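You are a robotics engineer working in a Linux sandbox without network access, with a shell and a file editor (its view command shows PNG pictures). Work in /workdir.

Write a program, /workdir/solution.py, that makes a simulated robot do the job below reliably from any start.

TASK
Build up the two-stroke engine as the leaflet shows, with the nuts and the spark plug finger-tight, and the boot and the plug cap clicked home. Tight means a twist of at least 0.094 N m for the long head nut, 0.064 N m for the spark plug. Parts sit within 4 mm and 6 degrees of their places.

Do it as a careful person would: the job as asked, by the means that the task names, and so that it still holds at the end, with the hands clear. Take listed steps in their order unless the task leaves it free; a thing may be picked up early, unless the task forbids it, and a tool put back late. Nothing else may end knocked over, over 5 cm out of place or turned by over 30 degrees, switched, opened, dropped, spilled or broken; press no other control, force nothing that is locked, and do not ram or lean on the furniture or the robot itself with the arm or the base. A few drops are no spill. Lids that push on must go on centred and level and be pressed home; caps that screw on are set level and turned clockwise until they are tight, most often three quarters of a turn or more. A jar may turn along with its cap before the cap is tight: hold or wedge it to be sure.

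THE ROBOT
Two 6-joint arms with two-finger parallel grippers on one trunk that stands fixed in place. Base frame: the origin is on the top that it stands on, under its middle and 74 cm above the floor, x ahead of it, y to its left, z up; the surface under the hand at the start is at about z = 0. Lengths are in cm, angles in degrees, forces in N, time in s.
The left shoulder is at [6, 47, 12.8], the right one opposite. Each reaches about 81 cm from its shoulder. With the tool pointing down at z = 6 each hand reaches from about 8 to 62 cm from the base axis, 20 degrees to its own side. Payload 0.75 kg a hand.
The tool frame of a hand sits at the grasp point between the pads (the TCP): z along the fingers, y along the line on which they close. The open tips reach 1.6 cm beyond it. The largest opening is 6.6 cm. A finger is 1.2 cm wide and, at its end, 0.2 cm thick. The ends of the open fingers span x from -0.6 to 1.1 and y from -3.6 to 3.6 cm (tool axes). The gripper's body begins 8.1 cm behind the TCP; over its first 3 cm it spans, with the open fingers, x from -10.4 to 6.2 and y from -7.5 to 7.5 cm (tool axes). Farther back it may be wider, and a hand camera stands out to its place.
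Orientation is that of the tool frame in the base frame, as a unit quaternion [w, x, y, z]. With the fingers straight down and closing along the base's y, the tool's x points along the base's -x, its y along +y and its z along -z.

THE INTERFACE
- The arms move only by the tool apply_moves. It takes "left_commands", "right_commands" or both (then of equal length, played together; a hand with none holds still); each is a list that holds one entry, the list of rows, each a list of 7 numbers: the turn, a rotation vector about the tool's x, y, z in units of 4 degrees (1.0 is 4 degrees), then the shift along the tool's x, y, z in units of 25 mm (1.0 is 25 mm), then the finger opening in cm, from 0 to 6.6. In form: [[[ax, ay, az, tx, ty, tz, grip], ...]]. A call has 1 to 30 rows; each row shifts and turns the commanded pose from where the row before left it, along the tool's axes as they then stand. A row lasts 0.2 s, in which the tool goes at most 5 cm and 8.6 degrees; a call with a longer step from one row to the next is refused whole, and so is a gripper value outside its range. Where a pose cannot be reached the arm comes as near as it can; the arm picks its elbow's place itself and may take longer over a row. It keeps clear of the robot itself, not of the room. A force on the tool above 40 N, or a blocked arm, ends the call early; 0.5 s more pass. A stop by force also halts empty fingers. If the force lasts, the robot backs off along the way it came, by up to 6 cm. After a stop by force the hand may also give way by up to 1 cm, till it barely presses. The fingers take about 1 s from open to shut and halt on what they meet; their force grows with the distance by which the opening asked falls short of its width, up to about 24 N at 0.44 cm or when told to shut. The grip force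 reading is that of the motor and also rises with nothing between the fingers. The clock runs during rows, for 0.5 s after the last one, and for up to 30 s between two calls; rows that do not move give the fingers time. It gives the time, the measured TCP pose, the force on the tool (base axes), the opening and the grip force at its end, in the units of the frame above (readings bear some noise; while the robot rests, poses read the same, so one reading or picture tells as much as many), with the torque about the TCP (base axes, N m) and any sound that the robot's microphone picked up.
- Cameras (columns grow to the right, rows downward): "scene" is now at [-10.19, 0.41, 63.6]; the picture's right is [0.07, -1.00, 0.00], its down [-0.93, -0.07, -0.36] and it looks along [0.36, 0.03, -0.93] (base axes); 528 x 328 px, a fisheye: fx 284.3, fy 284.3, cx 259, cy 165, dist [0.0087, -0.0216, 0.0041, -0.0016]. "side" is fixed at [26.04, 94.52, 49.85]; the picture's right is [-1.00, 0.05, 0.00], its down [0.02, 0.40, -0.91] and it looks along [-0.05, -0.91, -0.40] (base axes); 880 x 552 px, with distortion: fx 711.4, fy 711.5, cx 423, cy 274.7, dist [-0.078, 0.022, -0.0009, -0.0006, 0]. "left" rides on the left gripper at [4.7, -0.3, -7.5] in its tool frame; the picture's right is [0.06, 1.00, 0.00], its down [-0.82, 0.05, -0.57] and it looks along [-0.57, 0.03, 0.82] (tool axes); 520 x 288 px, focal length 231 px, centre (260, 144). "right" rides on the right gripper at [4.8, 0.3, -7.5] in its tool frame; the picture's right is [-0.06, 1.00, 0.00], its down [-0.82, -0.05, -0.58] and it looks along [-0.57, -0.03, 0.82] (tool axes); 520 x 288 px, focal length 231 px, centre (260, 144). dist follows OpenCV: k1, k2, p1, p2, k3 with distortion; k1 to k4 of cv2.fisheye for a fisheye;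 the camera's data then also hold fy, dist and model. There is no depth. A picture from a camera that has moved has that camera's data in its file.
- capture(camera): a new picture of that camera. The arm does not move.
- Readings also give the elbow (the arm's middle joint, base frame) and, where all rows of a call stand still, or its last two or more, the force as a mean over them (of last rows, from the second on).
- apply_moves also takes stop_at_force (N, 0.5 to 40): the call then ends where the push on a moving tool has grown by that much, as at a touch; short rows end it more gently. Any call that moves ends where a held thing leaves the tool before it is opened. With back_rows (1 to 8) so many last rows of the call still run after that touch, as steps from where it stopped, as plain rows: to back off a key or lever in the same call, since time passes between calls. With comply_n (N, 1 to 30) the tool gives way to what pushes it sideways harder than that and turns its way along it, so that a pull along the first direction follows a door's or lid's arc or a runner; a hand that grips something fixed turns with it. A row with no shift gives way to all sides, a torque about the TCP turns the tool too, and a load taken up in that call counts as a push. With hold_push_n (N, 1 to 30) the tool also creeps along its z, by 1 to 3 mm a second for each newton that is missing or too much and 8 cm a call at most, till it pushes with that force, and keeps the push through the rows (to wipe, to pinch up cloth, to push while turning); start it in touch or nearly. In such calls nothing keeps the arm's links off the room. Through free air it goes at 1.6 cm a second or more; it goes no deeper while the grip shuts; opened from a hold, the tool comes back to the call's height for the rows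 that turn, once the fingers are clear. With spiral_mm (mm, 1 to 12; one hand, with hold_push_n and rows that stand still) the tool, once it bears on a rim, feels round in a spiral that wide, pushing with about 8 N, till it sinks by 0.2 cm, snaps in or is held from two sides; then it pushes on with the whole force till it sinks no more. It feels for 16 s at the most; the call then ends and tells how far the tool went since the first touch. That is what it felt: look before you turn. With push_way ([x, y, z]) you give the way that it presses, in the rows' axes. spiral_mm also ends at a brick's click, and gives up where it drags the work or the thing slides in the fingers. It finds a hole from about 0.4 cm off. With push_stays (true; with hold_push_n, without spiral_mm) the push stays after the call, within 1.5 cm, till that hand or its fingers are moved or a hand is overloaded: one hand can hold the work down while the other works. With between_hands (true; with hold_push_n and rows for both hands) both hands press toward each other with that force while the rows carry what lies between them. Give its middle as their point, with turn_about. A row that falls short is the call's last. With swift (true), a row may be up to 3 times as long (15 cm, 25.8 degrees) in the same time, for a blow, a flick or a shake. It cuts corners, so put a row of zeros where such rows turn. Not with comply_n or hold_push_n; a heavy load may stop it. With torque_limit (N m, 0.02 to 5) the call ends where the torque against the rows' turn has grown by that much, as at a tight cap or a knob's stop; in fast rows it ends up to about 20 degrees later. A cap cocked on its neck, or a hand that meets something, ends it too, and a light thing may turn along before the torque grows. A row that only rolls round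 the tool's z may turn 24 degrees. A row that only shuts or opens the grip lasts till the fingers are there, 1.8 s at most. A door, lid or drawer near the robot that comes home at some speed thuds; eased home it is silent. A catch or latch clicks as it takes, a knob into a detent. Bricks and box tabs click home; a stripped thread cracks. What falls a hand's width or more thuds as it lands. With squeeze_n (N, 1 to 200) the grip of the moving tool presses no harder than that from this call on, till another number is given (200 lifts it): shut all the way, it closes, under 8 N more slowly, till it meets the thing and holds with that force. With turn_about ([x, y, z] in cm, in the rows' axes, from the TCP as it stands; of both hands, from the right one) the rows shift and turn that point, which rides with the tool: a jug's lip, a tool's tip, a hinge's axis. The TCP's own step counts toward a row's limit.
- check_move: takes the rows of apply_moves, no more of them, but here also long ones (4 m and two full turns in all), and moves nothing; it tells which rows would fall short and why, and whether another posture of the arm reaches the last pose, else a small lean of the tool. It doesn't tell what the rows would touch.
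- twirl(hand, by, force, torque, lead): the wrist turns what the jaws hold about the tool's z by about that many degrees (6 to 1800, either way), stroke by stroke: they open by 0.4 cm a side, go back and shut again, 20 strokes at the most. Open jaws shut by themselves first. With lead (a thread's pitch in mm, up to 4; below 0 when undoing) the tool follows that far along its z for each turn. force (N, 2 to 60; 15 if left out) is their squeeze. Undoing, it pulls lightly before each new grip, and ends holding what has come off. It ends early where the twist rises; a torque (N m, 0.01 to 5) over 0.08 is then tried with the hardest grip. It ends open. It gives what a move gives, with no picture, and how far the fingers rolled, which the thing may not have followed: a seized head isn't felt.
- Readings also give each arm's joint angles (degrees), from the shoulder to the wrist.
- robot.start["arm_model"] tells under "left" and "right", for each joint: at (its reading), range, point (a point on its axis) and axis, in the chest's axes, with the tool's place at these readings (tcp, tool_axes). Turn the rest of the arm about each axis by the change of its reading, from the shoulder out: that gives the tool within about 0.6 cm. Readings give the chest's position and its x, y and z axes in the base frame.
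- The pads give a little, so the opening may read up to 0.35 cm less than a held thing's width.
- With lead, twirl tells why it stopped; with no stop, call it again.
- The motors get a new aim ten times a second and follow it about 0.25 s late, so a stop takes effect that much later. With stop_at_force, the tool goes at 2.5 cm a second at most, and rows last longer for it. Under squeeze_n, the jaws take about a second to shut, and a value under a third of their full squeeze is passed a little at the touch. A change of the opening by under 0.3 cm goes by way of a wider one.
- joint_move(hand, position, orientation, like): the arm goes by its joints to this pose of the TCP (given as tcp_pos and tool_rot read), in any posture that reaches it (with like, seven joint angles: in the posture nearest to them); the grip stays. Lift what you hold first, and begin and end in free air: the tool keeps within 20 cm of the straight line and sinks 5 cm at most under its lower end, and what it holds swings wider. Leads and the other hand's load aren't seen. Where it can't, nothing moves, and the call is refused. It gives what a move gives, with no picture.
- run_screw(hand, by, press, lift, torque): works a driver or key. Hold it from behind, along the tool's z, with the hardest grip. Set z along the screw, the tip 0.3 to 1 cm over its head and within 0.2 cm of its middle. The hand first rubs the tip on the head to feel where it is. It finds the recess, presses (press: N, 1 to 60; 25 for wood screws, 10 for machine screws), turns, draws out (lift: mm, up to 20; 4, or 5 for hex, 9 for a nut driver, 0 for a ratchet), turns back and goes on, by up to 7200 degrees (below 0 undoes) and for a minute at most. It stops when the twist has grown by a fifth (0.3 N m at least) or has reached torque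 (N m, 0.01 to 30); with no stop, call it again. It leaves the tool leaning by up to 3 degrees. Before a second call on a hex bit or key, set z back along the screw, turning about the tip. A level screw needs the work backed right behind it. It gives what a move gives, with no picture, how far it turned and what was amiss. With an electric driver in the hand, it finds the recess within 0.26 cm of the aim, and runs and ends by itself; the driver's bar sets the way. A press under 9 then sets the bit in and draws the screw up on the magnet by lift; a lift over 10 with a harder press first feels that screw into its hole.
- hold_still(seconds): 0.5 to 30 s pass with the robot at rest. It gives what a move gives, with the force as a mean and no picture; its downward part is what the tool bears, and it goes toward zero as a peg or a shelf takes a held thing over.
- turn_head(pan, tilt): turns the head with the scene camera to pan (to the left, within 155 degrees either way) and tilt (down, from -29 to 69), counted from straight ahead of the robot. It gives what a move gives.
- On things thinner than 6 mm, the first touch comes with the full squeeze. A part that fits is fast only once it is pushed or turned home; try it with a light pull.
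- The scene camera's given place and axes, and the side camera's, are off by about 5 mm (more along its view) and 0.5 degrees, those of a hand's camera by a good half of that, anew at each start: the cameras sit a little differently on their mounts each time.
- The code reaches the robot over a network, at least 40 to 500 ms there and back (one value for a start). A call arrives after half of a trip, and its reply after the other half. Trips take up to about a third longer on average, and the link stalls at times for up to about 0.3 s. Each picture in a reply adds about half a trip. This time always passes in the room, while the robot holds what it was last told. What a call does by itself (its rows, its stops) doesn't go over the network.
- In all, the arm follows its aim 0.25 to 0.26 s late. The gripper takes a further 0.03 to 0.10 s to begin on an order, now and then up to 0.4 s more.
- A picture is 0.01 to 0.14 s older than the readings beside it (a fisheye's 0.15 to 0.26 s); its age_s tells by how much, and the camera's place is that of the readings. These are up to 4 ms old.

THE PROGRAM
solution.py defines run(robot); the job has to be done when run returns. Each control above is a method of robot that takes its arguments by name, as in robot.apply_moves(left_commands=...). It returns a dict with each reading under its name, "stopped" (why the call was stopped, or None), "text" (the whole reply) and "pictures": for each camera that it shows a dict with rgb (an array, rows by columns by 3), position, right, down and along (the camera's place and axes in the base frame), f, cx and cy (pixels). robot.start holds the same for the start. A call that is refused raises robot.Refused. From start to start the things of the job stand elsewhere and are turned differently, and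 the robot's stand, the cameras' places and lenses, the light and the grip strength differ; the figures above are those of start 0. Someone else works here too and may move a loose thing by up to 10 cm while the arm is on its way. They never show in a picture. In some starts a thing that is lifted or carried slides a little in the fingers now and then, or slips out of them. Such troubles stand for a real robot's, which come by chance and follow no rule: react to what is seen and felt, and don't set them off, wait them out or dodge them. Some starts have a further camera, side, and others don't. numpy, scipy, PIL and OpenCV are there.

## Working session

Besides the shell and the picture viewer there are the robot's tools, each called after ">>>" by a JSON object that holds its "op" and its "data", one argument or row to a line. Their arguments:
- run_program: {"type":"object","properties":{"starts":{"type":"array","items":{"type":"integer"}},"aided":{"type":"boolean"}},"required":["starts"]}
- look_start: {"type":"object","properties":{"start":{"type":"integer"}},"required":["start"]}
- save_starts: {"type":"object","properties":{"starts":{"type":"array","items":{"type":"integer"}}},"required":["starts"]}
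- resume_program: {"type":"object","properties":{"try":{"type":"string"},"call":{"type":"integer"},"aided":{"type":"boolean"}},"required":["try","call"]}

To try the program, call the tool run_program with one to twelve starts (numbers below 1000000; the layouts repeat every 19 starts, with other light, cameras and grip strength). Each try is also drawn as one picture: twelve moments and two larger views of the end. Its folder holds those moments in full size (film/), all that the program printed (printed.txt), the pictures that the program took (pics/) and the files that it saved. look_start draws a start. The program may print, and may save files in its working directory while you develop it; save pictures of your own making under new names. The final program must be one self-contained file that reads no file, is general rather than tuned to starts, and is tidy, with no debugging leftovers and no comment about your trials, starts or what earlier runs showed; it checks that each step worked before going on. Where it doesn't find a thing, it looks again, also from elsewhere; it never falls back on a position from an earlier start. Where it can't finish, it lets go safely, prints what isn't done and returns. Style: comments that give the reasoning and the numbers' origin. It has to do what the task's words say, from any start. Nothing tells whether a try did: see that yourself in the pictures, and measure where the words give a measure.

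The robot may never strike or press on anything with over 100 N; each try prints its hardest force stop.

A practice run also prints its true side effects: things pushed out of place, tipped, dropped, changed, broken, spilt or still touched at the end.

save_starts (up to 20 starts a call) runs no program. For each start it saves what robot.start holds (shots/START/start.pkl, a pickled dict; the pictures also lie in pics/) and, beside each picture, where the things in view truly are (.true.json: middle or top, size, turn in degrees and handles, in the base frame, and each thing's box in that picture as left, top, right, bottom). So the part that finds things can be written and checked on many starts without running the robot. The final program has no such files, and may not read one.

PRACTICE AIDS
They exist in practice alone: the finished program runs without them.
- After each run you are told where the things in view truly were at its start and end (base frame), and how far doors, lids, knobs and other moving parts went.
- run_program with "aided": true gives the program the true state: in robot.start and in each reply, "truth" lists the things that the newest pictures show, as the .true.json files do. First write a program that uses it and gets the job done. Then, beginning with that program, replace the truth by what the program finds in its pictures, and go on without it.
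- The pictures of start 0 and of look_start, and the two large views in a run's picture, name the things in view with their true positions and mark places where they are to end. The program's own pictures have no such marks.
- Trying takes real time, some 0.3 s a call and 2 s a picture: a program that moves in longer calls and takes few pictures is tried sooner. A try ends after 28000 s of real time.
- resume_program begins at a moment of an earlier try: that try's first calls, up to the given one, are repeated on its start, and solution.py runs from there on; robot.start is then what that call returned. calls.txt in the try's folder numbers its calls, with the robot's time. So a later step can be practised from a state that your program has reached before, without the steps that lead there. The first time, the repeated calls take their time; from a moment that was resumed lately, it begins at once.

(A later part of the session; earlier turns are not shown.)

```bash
            stroke(back, at, 1.2 * pace, width + 1.4, 0)
        # The twist rises by 0.015 N m a degree once the part is seated, and a stop comes 0.25 s late.
        # The second stop, at a crawl, makes sure of the first.
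        quick = free and part.turned < needed - 200
        end, step = (at - (needed - 150 - part.turned), pace) if quick else (at - 30, 2) if stops else (last, 5)
        free = stroke(at, max(end, last), step, width - 0.3 if quick else 0, 3, torque_limit=1.4 * kind.tight)
        if not quick and arm.width < width - 0.4:
            part.turned = 0
            raise Trouble("the jaws find nothing to turn")
        moved = (at - bearing(arm.tool()[:, 1]) + 15) % 360 - 15
        at, part.turned, part.value = at - moved, part.turned + moved, spun(part.T, -moved)
        stops = 0 if free or quick else stops + 1
        say('  turn',quick,free,round(moved),round(part.turned),'w',arm.width,'T',arm.reply[arm.side+'_ft_torque'],tru(part))
    arm.follow([arm.q], push=down(0))
    arm.jaws(width + 1.4)
    arm.line(backed(arm.tool(), 2.5), 0.8)
    part.reset(spun(seat(), bearing((inv(seat()) @ part.T)[:, 0])), spread(0.06, 0.5, 0.05, 8))
    # Tight after too few turns may mean a crossed thread, and then the part stands too high.
    seen = make_out(scene, arm, part, spread(0.1, 2, 0.3, 15), 0.3 if part.turned < 0.75 * needed else -1)
    say('  tight',round(part.turned),(part.T-seat())[:3,3],tru(part))
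    if part.turned < 0.75 * needed and (seen is None or (part.T - seat())[2, 3] > 0.3):
        raise Trouble("it is stuck before it is home")
EOF
cat > src/k_run.py <<'EOF'


# ======================================================================================
# The job, in the leaflet's order.
# ======================================================================================

STEPS = ([(name, (0, 0)) for name in ("reed block", "boot", "green gasket", "barrel", "copper gasket", "head")]
         + [(name, stud) for name in ("washer", "nut") for stud in STUDS] + [("spark plug", (0, 0)), ("plug cap", (0, 0))])


def recover(scene, part, seat):
    """After a mishap, find out whether the part is still held, and draw the working hand clear."""
    scene.mishaps += 1
    reply = scene.robot.hold_still(seconds=1)
    for arm in scene.arms:
        arm.note(reply)
        if arm.load and arm.width < 0.4:
            # What slips out over its seat has most likely slid down onto it.
            T, part.built_in = part.T, over_seat(part, seat())
            arm.load = part.hand = None
            part.reset(spun(seat(), bearing(T[:, 0])) if part.built_in else T, spread(0.1, 1, 0.1, 3))
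            if not part.built_in:
                scene.things.remove(part)
        if arm.load and part.clicked:
            part.built_in = True
            let_go(scene, part, spun(seat(), bearing(part.T[:, 0])), spread(0.06, 0.5, 0.05, 1), arm.width + 1)
        elif arm.load:
            way_out = (seat() - part.T)[2, 3] + KINDS[part.name].entry + 1.5 if over_seat(part, seat()) else 6 - part.middle[2]
            arm.line(raised(arm.tool(), max(way_out, 0)), 0.5, push=down(0))
        elif not scene.parked(arm):
            arm.jaws(max(arm.width + 1.2, arm.grip))
            if Room(scene, arm).clearance(arm.q[None], arm.grip)[0] < 1.5:
                arm.line(backed(arm.tool(), 3), 0.8, push=down(0))


def build_in(scene, name, stud):
    """One step of the leaflet, tried up to eight times."""
    kind, part, scene.mishaps = KINDS[name], None, 0
    base = next(t for t in scene.things if t.name == kind.on)

    def seat():
        # Nothing on the engine is tilted, so only the place is taken from the part below.
        return pose(place(base.T, np.add(kind.seat, (*stud, 0))), scene.crankcase.T[:3, :3])
    for attempt in range(8):
        try:
            if part not in scene.things:
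                if not loose_parts(scene, name):
                    seek(scene, name, part and part.middle)
                part = loose_parts(scene, name)[0]
            arm = None
            if not part.built_in:
                # A fresh grip often helps, but flat parts are hard to get off the table again.
                move = fetch(scene, part, seat(), attempt % 2 == 0 and attempt > 0 and part.shape.high[2] > 1)
                arm = move.arm
                Mating(scene, part, seat, move).run()
            check_seated(scene, arm, part, seat)
            if kind.pitch:
                screw_home(scene, part, seat)
            return
        except Exception as trouble:    # also a refused call or a fit that breaks down: another try may do
            print(f"{name}: {trouble}")
            mishap(trouble)
            with contextlib.suppress(Trouble, scene.robot.Refused):
                recover(scene, part, seat)
    raise Trouble(f"the {name} could not be built in")


def clear_away(scene):
    """Set down whatever is still held, and take the hands out of the way."""
    for arm in sorted(scene.arms, key=scene.parked):
        with contextlib.suppress(Trouble, scene.robot.Refused):
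            if arm.load:
                set_down(scene, arm.load, plan_move(scene, arm.load, scene.crankcase.T, regrip=True))
            scene.park(arm)


def run(robot):
    scene, steps = Scene(robot), list(STEPS)
    try:
        take_stock(scene)
        while steps:
            build_in(scene, *steps[0])
            del steps[0]
        print("The engine is built up.")
    except (Trouble, robot.Refused) as trouble:
        print(f"Stopped, because {trouble}. Not built in: {', '.join(name for name, _ in steps)}.")
    if scene.crankcase:
        clear_away(scene)
EOF
python - <<'EOF'
def sub(f,a,b):
    s=open(f).read(); assert s.count(a)==1,(f,a,s.count(a)); open(f,'w').write(s.replace(a,b))
import os; os.chdir('/workdir')
sub('src/a_geometry.py','import functools\n','import contextlib\nimport functools\n')
sub('src/f_scene.py','''    def park(self, arm):
        if travel(arm.q, arm.joints(arm.parking)) > 8:
''','''    def parked(self, arm):
        return travel(arm.q, arm.joints(arm.parking)) < 8

    def park(self, arm):
        if not self.parked(arm):
''')
sub('src/f_scene.py','''less once they are calibrated
''','''less once they are calibrated
        self.mishaps = 0     # in the present step
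''')
EOF
cat >> dev/harness.py <<'EOF'
NAMES={'green base gasket':'green gasket','copper head gasket':'copper gasket','finned cylinder barrel':'barrel','cylinder head':'head','thick head washer':'washer','reed valve block':'reed block','long head nut':'nut','spark plug':'spark plug','red plug cap':'plug cap','rubber inlet boot':'boot'}
def tru(part,r=1.6):
    if SPY[0] is None: return ''
    return [(t['centre'],t['yaw'],t['tilt']) for t in SPY[0].truth or [] if NAMES.get(t['name'])==part.name and np.linalg.norm(t['centre']-part.middle)<r] or ''
def mishap(e):
    import traceback
    say('MISHAP',repr(e), traceback.format_exc() if not isinstance(e,Trouble) else [f.name for f in traceback.extract_tb(e.__traceback__)])
if '_run' not in globals() and 'run' in globals():
    _run=run; _build_in=build_in; _take_stock=take_stock
    def build_in(scene,name,stud):
        say('=====',name,stud); _build_in(scene,name,stud); checkpoint(scene,f'{STEPS.index((name,stud))}')
    def take_stock(scene):
        _take_stock(scene); checkpoint(scene,'stock')
        for t in scene.things: say('stock',t.name,t.middle,round(angle(t.T[:3,2],Z)))
    def run(robot):
        robot=SPY[0]=Spy(robot); _run(robot); print('calls',robot.n,'clock',robot.clock)
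EOF
cat dev/m.py >/dev/null; grep -n "THREAD=\|def seats" -A8 dev/mock.py | head -5
```

```text
48:    def seats(s,o):
49-        done={p.name:p for p in s.parts if p.seat is not None}; E=s.E; k=o.name
50-        if k=='reed block': return [(E@pose(np.array(INLET)-2.47*Z),2.5,.17)]
51-        if k=='boot': return [(done['reed block'].T@pose(3.85*Z),.95,.17)] if 'reed block' in done else []
52-        if k=='washer': return [(E@pose((*p,20.95)),1.1,.11) for p in STUDS]
```

```bash
cd /workdir; ls -la . src dev; wc -l src/* dev/*.py
```

```text
.:
total 108
drwxr-xr-x  9 agent agent  4096 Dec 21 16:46 .
drwxr-xr-x 22 root  root   4096 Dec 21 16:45 ..
drwxr-xr-x  2 agent agent  4096 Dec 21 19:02 __pycache__
drwxr-xr-x  2 agent agent  4096 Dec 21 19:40 dev
drwxr-xr-x  2 agent agent  4096 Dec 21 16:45 pics
drwxr-xr-x 38 agent agent  4096 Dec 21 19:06 runs
drwxr-xr-x 21 agent agent  4096 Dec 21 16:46 shots
-rw-r--r--  1 agent agent 67317 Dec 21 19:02 solution.py
drwxr-xr-x  2 agent agent  4096 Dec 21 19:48 src
drwxr-xr-x  3 agent agent  4096 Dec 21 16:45 start0

dev:
total 14436
drwxr-xr-x 2 agent agent    4096 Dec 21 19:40 .
drwxr-xr-x 9 agent agent    4096 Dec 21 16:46 ..
-rw-r--r-- 1 agent agent    1019 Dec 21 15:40 ba.py
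-rw-r--r-- 1 agent agent   17485 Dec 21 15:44 ba0.pkl
-rw-r--r-- 1 agent agent    3514 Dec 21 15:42 ba2.py
-rw-r--r-- 1 agent agent    1525 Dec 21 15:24 cam.py
-rw-r--r-- 1 agent agent    8141 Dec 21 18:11 common.py
-rw-r--r-- 1 agent agent    1480 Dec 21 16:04 dv.py
-rw-r--r-- 1 agent agent     707 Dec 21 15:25 e1.py
-rw-r--r-- 1 agent agent    2130 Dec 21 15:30 e2.py
-rw-r--r-- 1 agent agent    2931 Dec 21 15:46 e3.py
-rw-r--r-- 1 agent agent   12889 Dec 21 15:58 fing.pkl
-rw-r--r-- 1 agent agent    3161 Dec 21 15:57 fing.py
-rw-r--r-- 1 agent agent    4703 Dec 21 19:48 harness.py
-rw-r--r-- 1 agent agent    6570 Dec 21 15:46 lib0.py
-rw-r--r-- 1 agent agent     728 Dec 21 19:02 m.py
-rw-r--r-- 1 agent agent 3580909 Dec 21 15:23 m0.png
-rw-r--r-- 1 agent agent 3705694 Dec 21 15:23 m1.png
-rw-r--r-- 1 agent agent 4312751 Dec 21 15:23 m2.png
-rwxr-xr-x 1 agent agent     175 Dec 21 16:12 mk.sh
-rw-r--r-- 1 agent agent   15000 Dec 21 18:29 mock.py
-rw-r--r-- 1 agent agent    1348 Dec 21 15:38 model0.py
-rw-r--r-- 1 agent agent    4890 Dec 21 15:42 model1.py
-rw-r--r-- 1 agent agent     525 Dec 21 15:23 mont.py
-rw-r--r-- 1 agent agent    4577 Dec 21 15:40 p0.pkl
-rw-r--r-- 1 agent agent     813 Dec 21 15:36 sheet.py
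-rw-r--r-- 1 agent agent    1236 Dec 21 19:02 show.py
-rw-r--r-- 1 agent agent     771 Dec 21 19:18 t.py
-rw-r--r-- 1 agent agent    1237 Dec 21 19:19 t2.py
-rw-r--r-- 1 agent agent     611 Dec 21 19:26 t3.py
-rw-r--r-- 1 agent agent     614 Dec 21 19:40 t4.py
-rw-r--r-- 1 agent agent     884 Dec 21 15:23 tab.py
-rw-r--r-- 1 agent agent    1662 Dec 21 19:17 tf.py
-rw-r--r-- 1 agent agent 2626997 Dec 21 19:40 v.png
-rw-r--r-- 1 agent agent  343331 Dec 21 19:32 v1.png
-rw-r--r-- 1 agent agent    1998 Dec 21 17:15 x1.py
-rw-r--r-- 1 agent agent    1384 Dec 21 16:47 x2.py
-rw-r--r-- 1 agent agent    4192 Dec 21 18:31 x3.py
-rw-r--r-- 1 agent agent     512 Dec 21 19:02 x4.py

src:
total 144
drwxr-xr-x 2 agent agent  4096 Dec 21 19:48 .
drwxr-xr-x 9 agent agent  4096 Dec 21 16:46 ..
-rw-r--r-- 1 agent agent 10050 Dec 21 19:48 a_geometry.py
-rw-r--r-- 1 agent agent 10756 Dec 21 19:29 b_vision.py
-rw-r--r-- 1 agent agent  9512 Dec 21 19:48 c_things.py
-rw-r--r-- 1 agent agent  4179 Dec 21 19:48 d_belief.py
-rw-r--r-- 1 agent agent 12629 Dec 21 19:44 e_arm.py
-rw-r--r-- 1 agent agent 14755 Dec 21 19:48 f_scene.py
-rw-r--r-- 1 agent agent  6578 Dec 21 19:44 g_finding.py
-rw-r--r-- 1 agent agent 17126 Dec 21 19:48 h_parts.py
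-rw-r--r-- 1 agent agent 15062 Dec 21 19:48 i_hands.py
-rw-r--r-- 1 agent agent 11339 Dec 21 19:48 j_mating.py
-rw-r--r-- 1 agent agent  4032 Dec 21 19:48 k_run.py
   249 src/a_geometry.py
   214 src/b_vision.py
   154 src/c_things.py
    96 src/d_belief.py
   226 src/e_arm.py
   267 src/f_scene.py
   118 src/g_finding.py
   282 src/h_parts.py
   286 src/i_hands.py
   213 src/j_mating.py
    88 src/k_run.py
    18 dev/ba.py
    59 dev/ba2.py
    30 dev/cam.py
   115 dev/common.py
    29 dev/dv.py
    16 dev/e1.py
    35 dev/e2.py
    46 dev/e3.py
    54 dev/fing.py
    74 dev/harness.py
   129 dev/lib0.py
    11 dev/m.py
   179 dev/mock.py
    24 dev/model0.py
    56 dev/model1.py
    11 dev/mont.py
    15 dev/sheet.py
    18 dev/show.py
    12 dev/t.py
    20 dev/t2.py
     9 dev/t3.py
    11 dev/t4.py
    13 dev/tab.py
    18 dev/tf.py
    25 dev/x1.py
    20 dev/x2.py
    56 dev/x3.py
     9 dev/x4.py
  3305 total
```

```bash
cd /workdir; cat src/a_geometry.py src/b_vision.py
```

```text
import contextlib
import functools
import itertools
import re
from collections import Counter
from dataclasses import dataclass

import cv2
import numpy as np
from scipy.spatial import ConvexHull, cKDTree
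from scipy.spatial.transform import Rotation


class Trouble(Exception):
    """A step did not work."""


# ======================================================================================
# Poses. A pose is a 4 x 4 matrix; lengths are in cm and angles in degrees throughout.
# ======================================================================================

X, Y, Z = np.eye(3)


def length(v):
    return np.sqrt(np.einsum("...i,...i", v, v))


def unit(v):
    return v / np.maximum(length(v), 1e-12)[..., None]


def turn(rotvec):
    """The rotation matrix of a rotation vector in degrees."""
    return cv2.Rodrigues(np.radians(np.asarray(rotvec, float)))[0]


def rotvec(R):
    return np.degrees(Rotation.from_matrix(R[:3, :3]).as_rotvec())


def pose(p=(0, 0, 0), R=None):
    T = np.eye(4)
    T[:3, 3] = p
    if R is not None:
        T[:3, :3] = R
    return T


def inv(T):
    return pose(-T[:3, :3].T @ T[:3, 3], T[:3, :3].T)


def place(T, points):
    return np.asarray(points, float) @ T[:3, :3].T + T[:3, 3]


def nudged(T, d):
    """T shifted by d[:3] and turned about its own origin by d[3:], both in the outer axes."""
    return pose(T[:3, 3] + d[:3], turn(d[3:]) @ T[:3, :3])


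def raised(T, height):
    return pose(height * Z) @ T


def spun(T, degrees):
    """T turned about its own z."""
    return T @ pose(R=turn(degrees * Z))


def bearing(v):
    """The direction of a vector seen from above, counter-clockwise from x."""
    return np.degrees(np.arctan2(v[1], v[0]))


def offset(T, T0):
    """The d for which nudged(T0, d) is T."""
    return np.r_[T[:3, 3] - T0[:3, 3], rotvec(T[:3, :3] @ T0[:3, :3].T)]


def angle(a, b):
    return np.degrees(np.arccos(np.clip(unit(a) @ unit(b), -1, 1)))


def swing(a, b):
    """The shortest rotation that takes the direction a to b."""
    return turn(unit(np.cross(a, b) + 1e-9 * X) * angle(a, b))


# ======================================================================================
# Shapes. Every thing is a set of convex solids, some with bores along the thing's z.
# ======================================================================================

def thinned(points, spacing):
    """The first of the points in each cube of that size."""
    return points[np.sort(np.unique(np.floor(points / spacing), axis=0, return_index=True)[1])]


def through_box(low, high, eye, rays):
    """The numbers of the rays whose lines pass through a box."""
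    inverse_rays = 1 / (np.ascontiguousarray(rays.T) + 1e-12)
    a, b = (low - eye)[:, None] * inverse_rays, (high - eye)[:, None] * inverse_rays
    return np.nonzero(np.minimum(a, b).max(0) <= np.maximum(a, b).min(0))[0]


class Solid:
    """The convex hull of some points. bores are (x, y, radius); paint names the colour."""

    def __init__(self, points, paint, bores=(), edged=True):
        self.hull = hull = ConvexHull(points)
        self.points = np.asarray(points, float)[hull.vertices]
        self.paint, self.bores, self.edged = paint, bores, edged
        self.planes = np.unique(hull.equations.round(5), axis=0)
        self.low, self.high = self.points.min(0), self.points.max(0)

    def edges(self, step):
        """Rows of point, direction, the two faces' normals and length along every edge."""
        hull, rows = self.hull, []
        for i, j in itertools.product(range(len(hull.simplices)), range(3)):
            other = hull.neighbors[i, j]
            n1, n2 = hull.equations[i, :3], hull.equations[other, :3]
            if other < i or n1 @ n2 > 0.9999:
                continue
            a, b = hull.points[np.delete(hull.simplices[i], j)]
            count = int(np.ceil(length(b - a) / step))
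            rows += [[*(a + (b - a) * (k + 0.5) / count), *unit(b - a), *n1, *n2, length(b - a) / count] for k in range(count)]
        for x, y, r in self.bores:
            count = max(16, int(2 * np.pi * r / step))
            for (z, n), a in itertools.product(((self.low[2], -1), (self.high[2], 1)),
                                               np.arange(count) * 2 * np.pi / count):
                c, s = np.cos(a), np.sin(a)
                rows.append([x + r * c, y + r * s, z, -s, c, 0, 0, 0, n, -c, -s, 0, 2 * np.pi * r / count])
        return np.array(rows)

    @functools.cache
    def skin(self, spacing):
        """Points all over the surface, at most about spacing apart, corners first."""
        points = [self.points]
        for corners in self.hull.points[self.hull.simplices]:
            a, b, c = corners[np.argsort(-length(corners[[1, 2, 0]] - corners[[2, 0, 1]]))]
            u, v = np.meshgrid(*(np.linspace(0, 1, 2 + int(2 * length(p - a) / spacing)) for p in (b, c)))
            u, v = u[u + v < 1.001], v[u + v < 1.001]
            points.append(a + np.outer(u, b - a) + np.outer(v, c - a))
        return thinned(np.vstack(points), spacing)

    def entry(self, eye, rays):
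        """How far along each ray, in units of its length, it enters the solid (inf: never)."""
        near, result = through_box(self.low, self.high, eye, rays), np.full(len(rays), np.inf)
        if not len(near):
            return result
        with np.errstate(divide="ignore", invalid="ignore"):
            slope = rays[near] @ self.planes[:, :3].T
            t = -(self.planes[:, :3] @ eye + self.planes[:, 3]) / slope
        enter = np.where(slope < 0, t, 0).max(1)
        leave = np.where(slope >= 0, t, np.inf).min(1)
        for x, y, r in self.bores:
            o, d = eye[:2] - (x, y), rays[near, :2]
            a, b = (d * d).sum(1) + 1e-12, d @ o
            root = np.sqrt(np.maximum(b * b - a * (o @ o - r * r), 0))
            enter = np.where((enter > (-b - root) / a) & (enter < (root - b) / a), (root - b) / a, enter)
        result[near] = np.where(enter < leave, enter, np.inf)
        return result


def ring(r, sides=24, x=0, y=0, phase=0):
    a = np.arange(sides) * 2 * np.pi / sides + np.radians(phase)
    return np.c_[x + r * np.cos(a), y + r * np.sin(a)]


def prism(outline, z0, z1, paint, **more):
    return Solid([(x, y, z) for x, y in outline for z in (z0, z1)], paint, **more)


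def box(x0, x1, y0, y1, z0, z1, paint, **more):
    return prism([(x0, y0), (x1, y0), (x1, y1), (x0, y1)], z0, z1, paint, **more)


def plate(width, length, corner, z0, z1, paint, **more):
    """A plate about the z axis, width along x and length along y, with round corners."""
    arc = ring(corner, 20)[:6] + (width / 2 - corner, length / 2 - corner)
    return prism([p * s for p in arc for s in ((1, 1), (1, -1), (-1, 1), (-1, -1))], z0, z1, paint, **more)


def lathe(profile, paint, at=(0, 0), sides=24, axis=2, phase=0, **more):
    """A turned solid from (radius, height) pairs; with axis 0 it lies along x, at (y, z)."""
    points = np.array([(x, y, h) for r, h in profile for x, y in ring(r, sides, *at, phase)])
    return Solid(points if axis == 2 else points[:, [2, 0, 1]], paint, **more)


def rod(r, h0, h1, paint, at=(0, 0), **more):
    return lathe([(r, h0), (r, h1)], paint, at, **more)


class Shape:
    """Solids in one frame, with their edges sampled every step cm."""

    def __init__(self, solids, step=0.25):
        self.solids = solids
        parts = [s.edges(step) if s.edged else np.zeros((0, 13)) for s in solids]
        rows = np.vstack(parts)
        self.owner = np.repeat(np.arange(len(parts)), [len(p) for p in parts])
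        self.edge, self.tangent, self.n1, self.n2 = (rows[:, i:i + 3] for i in (0, 3, 6, 9))
        self.length = rows[:, 12]
        # Faces that meet at over 37 degrees show a crease; flatter edges show only as an outline.
        self.crease = (self.n1 * self.n2).sum(1) < 0.8
        self.points = np.vstack([s.points for s in solids])
        self.low, self.high = self.points.min(0), self.points.max(0)
        self.middle, self.radius = (self.low + self.high) / 2, length(self.high - self.low) / 2

    @functools.cache
    def skin(self, spacing):
        return thinned(np.vstack([s.skin(spacing) for s in self.solids]), spacing)

    @functools.cache
    def faces(self):
        """For each face on which the shape can lie still: its outward normal, and by how many
        degrees the shape may be tipped before it falls over."""
        volumes = [s.hull.volume for s in self.solids]
        mass = np.average([(s.low + s.high) / 2 for s in self.solids], 0, volumes)
        planes, faces = np.unique(ConvexHull(self.points).equations.round(4), axis=0), []
        for *normal, d in planes:
            height = -(mass @ normal + d)
            inward = -(planes[:, :3] @ (mass + height * np.array(normal)) + planes[:, 3])
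            slant = length(np.cross(planes[:, :3], normal))
            tip = np.degrees(np.arctan2((inward[slant > 0.01] / slant[slant > 0.01]).min(), height))
            faces += [(unit(np.array(normal)), tip)] * bool(tip > 0)
        return sorted(faces, key=lambda face: -face[1])

    def tree(self):
        return cKDTree(self.skin(0.3))

    def holds(self, point):
        return any((s.planes[:, :3] @ point + s.planes[:, 3]).max() < 0.3 for s in self.solids)

    def facing(self, eye):
        """The numbers of the edge samples that can show from eye (in the shape's frame)."""
        a, b = ((eye - self.edge) * self.n1).sum(1) > 0, ((eye - self.edge) * self.n2).sum(1) > 0
        return np.nonzero((a != b) | (self.crease & a))[0]

    def entry(self, eye, rays):
        """The distance to the first solid on each ray, and that solid's number."""
        depth, which = np.full(len(rays), np.inf), np.zeros(len(rays), int)
        near = through_box(self.low, self.high, eye, rays)
        if len(near):
            each = np.array([s.entry(eye, rays[near]) for s in self.solids])
            depth[near], which[near] = each.min(0), each.argmin(0)
        return depth, which


# ======================================================================================
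# Fitting shapes to pictures by their edges.
# ======================================================================================

def sample(image, uv):
    """Bilinear values of a float32 image at uv (any leading shape); 0 outside it."""
    flat = uv.reshape(-1, 2).astype(np.float32)
    rows = -(-len(flat) // 1024)
    grid = np.resize(flat, (rows, 1024, 2))
    values = cv2.remap(image, grid, None, cv2.INTER_LINEAR)
    return values.reshape(rows * 1024, -1)[:len(flat)].reshape(*uv.shape[:-1], -1)


class View:
    """One picture, with its lens, its camera's pose T and its edge maps."""

    def __init__(self, picture):
        self.rgb = picture["rgb"]
        self.size = np.array(self.rgb.shape[1::-1])
        self.f = np.array([picture["f"], picture.get("fy", picture["f"])])
        self.centre = np.array([picture["cx"], picture["cy"]]) - 0.5
        self.fisheye = picture["dist"] if picture.get("model") == "fisheye" else None
        u, _, vt = np.linalg.svd(np.array([picture["right"], picture["down"], picture["along"]]).T)
        self.T = pose(picture["position"], u @ vt)
        self.on_bench, self.fingers, self.scores = None, [], {}    # filled in when it is studied
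        # The root lifts the dark parts' edges; dividing by the mean takes out the exposure.
        self.tone = np.sqrt(self.rgb.astype(np.float32) + 6)
        self.tone *= 10 / self.tone.mean()
        smooth = cv2.GaussianBlur(self.tone, (0, 0), 0.6)
        self.gx, self.gy = (cv2.Scharr(smooth, -1, *d, scale=1 / 32) for d in ((1, 0), (0, 1)))
        # Each pixel's edge direction as a doubled angle, of length 1 at a strong edge. Summed
        # along a model's edges this rewards agreement and comes to nothing on mere clutter.
        xx, xy, yy = ((a * b).mean(2) for a, b in ((self.gx, self.gx), (self.gx, self.gy), (self.gy, self.gy)))
        self.grain = {0: np.dstack([xx - yy, 2 * xy]) / (xx + yy + 0.25 ** 2)[..., None]}

    def pixels(self, x, y, z):
        if self.fisheye is None:
            scale = 1 / np.maximum(z, 0.01)
        else:
            r = np.hypot(x, y) + 1e-9
            a = np.arctan2(r, z)
            scale = a * np.polyval([*self.fisheye[::-1], 1], a * a) / r
        return [c * scale * float(f) + float(centre) for c, f, centre in zip((x, y), self.f, self.centre)]

    def project(self, Q):
        """Pixels of points given in the camera's frame."""
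        return np.stack(self.pixels(Q[..., 0], Q[..., 1], Q[..., 2]), -1)

    def rays(self, uv):
        """Unit rays through pixels, in the camera's frame."""
        n = (np.asarray(uv, float) - self.centre) / self.f
        if self.fisheye is not None:
            r = np.maximum(np.linalg.norm(n, axis=-1, keepdims=True), 1e-9)
            a = r
            for _ in range(5):
                a = r / np.polyval([*self.fisheye[::-1], 1], a * a)
            n = n / r * np.tan(np.minimum(a, 1.5))
        return unit(np.concatenate([n, np.ones_like(n[..., :1])], -1))

    def inside(self, uv, border=2):
        return ((uv > border) & (uv < self.size - 1 - border)).all(-1)

    def cover(self, shape, T):
        """The pixels that a shape covers, given its pose in the camera's frame."""
        mask = np.zeros(self.size[::-1], np.uint8)
        for solid in shape.solids:
            Q = place(T, solid.points)
            if self.fisheye is not None or Q[:, 2].min() < 1:
                Q = place(T, solid.skin(1.5))
            if Q[:, 2].max() > 1:
                cv2.fillConvexPoly(mask, cv2.convexHull(np.int32(8 * self.project(Q[Q[:, 2] > 1]))), 1, shift=3)
        return mask

    def agreement(self, u, v, du, dv, blur=0):
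        """How well the picture's edges at u, v run in the directions du, dv, from -1 to 1."""
        if blur not in self.grain:
            self.grain[blur] = cv2.GaussianBlur(self.grain[0], (0, 0), blur)
        e = cv2.remap(self.grain[blur], u.astype(np.float32), v.astype(np.float32), cv2.INTER_LINEAR)
        return (e[..., 0] * (dv * dv - du * du) - e[..., 1] * 2 * du * dv) / (du * du + dv * dv + 1e-9)

    def nearest_edges(self, uv, normal, reach):
        """Along each normal, the offset in pixels to the likeliest edge within reach, and its weight."""
        t = np.arange(-np.ceil(reach * 2 + 1), np.ceil(reach * 2 + 1) + 1) / 2
        at = uv[:, None] + normal[:, None] * t[:, None]
        gx, gy = sample(self.gx, at), sample(self.gy, at)
        nx, ny = normal[:, None, :1], normal[:, None, 1:]
        across = np.sqrt(((gx * nx + gy * ny) ** 2).mean(2))
        along = np.sqrt(((gy * nx - gx * ny) ** 2).mean(2))
        before, here, after = across[:, :-2], across[:, 1:-1], across[:, 2:]
        clean = np.maximum(here - 1.5 * along[:, 1:-1], 0)
        merit = (here > before) * (here >= after) * clean / (clean + 0.5) * np.exp(-(t[1:-1] / reach) ** 2)
        best = np.arange(len(uv)), merit.argmax(1)
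        peak = 0.25 * (before - after)[best] / np.minimum((before + after - 2 * here)[best], -1e-6)
        weight = (merit[best] > 0) * clean[best] ** 2 / (clean[best] ** 2 + 0.2 ** 2)
        return t[1:-1][best[1]] + np.clip(peak, -0.5, 0.5), weight


class Outline:
    """The edges of a shape that show in a view, given its pose T and those of the things that
    may hide it (pairs of shape and pose), all in the camera's frame."""

    def __init__(self, view, shape, T, others=(), limit=1500):
        self.view = view
        eye = inv(T)[:3, 3]
        k = shape.facing(eye)
        k = k[shape.length[k] > 0]
        Q = place(T, shape.edge[k])
        k = k[(Q[:, 2] > 1) & view.inside(view.project(Q))]
        sparse = max(1, len(k) // (3 * limit))
        k = k[::sparse]
        # An edge counts as hidden by what lies over 0.6 mm in front of it.
        rays = shape.edge[k] - eye
        k = k[shape.entry(eye, rays)[0] > 1 - 0.06 / length(rays)]
        for other, To in others:
            back = inv(To)
            rays = place(T, shape.edge[k]) @ back[:3, :3].T
            k = k[other.entry(back[:3, 3], rays)[0] > 1 - 0.15 / length(rays)]
        stride = 1 + len(k) // limit
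        self.index = k = k[::stride]
        self.points, self.tangent = shape.edge[k], shape.tangent[k]
        # Each sample's weight is the number of pixels of edge that it stands for.
        self.weight = self.seen(T)[3] * shape.length[k] * stride * sparse

    def seen(self, T):
        """Points in the camera's frame, pixels, normals and pixels per cm."""
        Q = place(T, self.points)
        uv = self.view.project(Q)
        d = (self.view.project(Q + 0.01 * self.tangent @ T[:3, :3].T) - uv) / 0.01
        return Q, uv, unit(d[:, ::-1] * (1, -1)), length(d)

    def score(self, T, blur=0):
        """The share of the outline that the picture bears out at the pose or poses T."""
        if not len(self.points):
            return np.zeros(T.shape[:-2])
        rows = np.float32(T.reshape(-1, 4, 4).transpose(1, 0, 2)[:3])
        (u, v), (u1, v1) = (self.view.pixels(*(rows @ np.float32(np.vstack([p.T, np.ones(len(p))]))))
                            for p in (self.points, self.points + 0.05 * self.tangent))
        shares = self.view.agreement(u, v, u1 - u, v1 - v, blur) @ self.weight / (self.weight.sum() + 10)
        return shares.reshape(T.shape[:-2])

    def misfit(self, T, reach):
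        """Offsets to the picture's edges, their weights, and their change with a nudge of T."""
        if not len(self.points):
            return np.zeros(0), np.zeros(0), np.zeros((0, 6))
        Q, uv, normal, _ = self.seen(T)
        gap, weight = self.view.nearest_edges(uv, normal, reach)
        by_shift = np.stack([((self.view.project(Q + 1e-3 * a) - uv) * normal).sum(1) / 1e-3 for a in np.eye(3)], 1)
        by_turn = np.radians(np.cross(Q - T[:3, 3], by_shift))
        # Neighbouring pixels err together: 6 px of edge count as one measure, good to 0.5 px.
        return gap, weight * self.weight / (6 * 0.5 ** 2), np.hstack([by_shift, by_turn])


class Outlines:
    """The outlines of one shape in several views; here the poses are in the base frame."""

    def __init__(self, views, shape, T, others, limit):
        self.each = []
        for view in views:
            C = inv(view.T)
            self.each.append((C, Outline(view, shape, C @ T, view.fingers + [(s, C @ To) for s, To in others], limit)))
        self.shares = np.sqrt([outline.weight.sum() + 1e-6 for _, outline in self.each])

    def score(self, T, blur=0):
        return np.average([outline.score(C @ T, blur) for C, outline in self.each], 0, self.shares)

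    def misfit(self, T, reach):
        gaps, weights, changes = zip(*(outline.misfit(C @ T, reach) for C, outline in self.each))
        changes = [J @ np.kron(np.eye(2), C[:3, :3]) for J, (C, _) in zip(changes, self.each)]
        return np.concatenate(gaps), np.concatenate(weights), np.vstack(changes)


def refine(outline, T, d, information, reaches):
    """Robust least squares for the nudge d that lays T's outline on the picture's edges, when
    it is believed beforehand to be zero with that information. Returns d and its information."""
    for reach in reaches:
        gap, weight, J = outline.misfit(nudged(T, d), reach)
        step = np.zeros(6)
        for _ in range(4):
            w = weight / (1 + ((gap - J @ step) / (0.35 * reach)) ** 2) ** 2
            H = information + J.T @ (J * w[:, None])
            step = np.linalg.solve(H, J.T @ (w * gap) - information @ d)
        d = d + step
    return d, H


def slight(T, T0):
    """offset(T, T0) for poses that hardly differ."""
    D = T[:3, :3] @ T0[:3, :3].T
    return np.r_[T[:3, 3] - T0[:3, 3], np.degrees([D[2, 1], D[0, 2], D[1, 0]])]


def many_nudged(T, d):
    out = np.tile(T, (len(d), 1, 1))
    out[:, :3, :3] = Rotation.from_rotvec(d[:, 3:], degrees=True).as_matrix() @ T[:3, :3]
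    out[:, :3, 3] += d[:, :3]
    return out


def search(score, covariance, count=1200, keep=4, blurs=(3, 2, 1.2, 0.7)):
    """The best few of many random nudges, bred over rounds on ever sharper edge maps.
    score(nudges, blur) rates them; they are drawn from the given covariance."""
    rng = np.random.default_rng(0)
    root = np.linalg.cholesky(covariance + 1e-10 * np.eye(len(covariance)))
    z = 1.2 * rng.normal(size=(count, len(root)))
    z[0] = 0
    for i, blur in enumerate(blurs):
        merit = score(z @ root.T, blur)
        order = np.argsort(-merit * np.exp(-0.015 * (z * z).sum(1)))
        if i == len(blurs) - 1:
            return z[order[:keep]] @ root.T
        best = z[order[:count // 40]]
        z = np.vstack([best, np.repeat(best, 20, 0) + 0.45 * 0.55 ** i * rng.normal(size=(20 * len(best), len(root)))])
```

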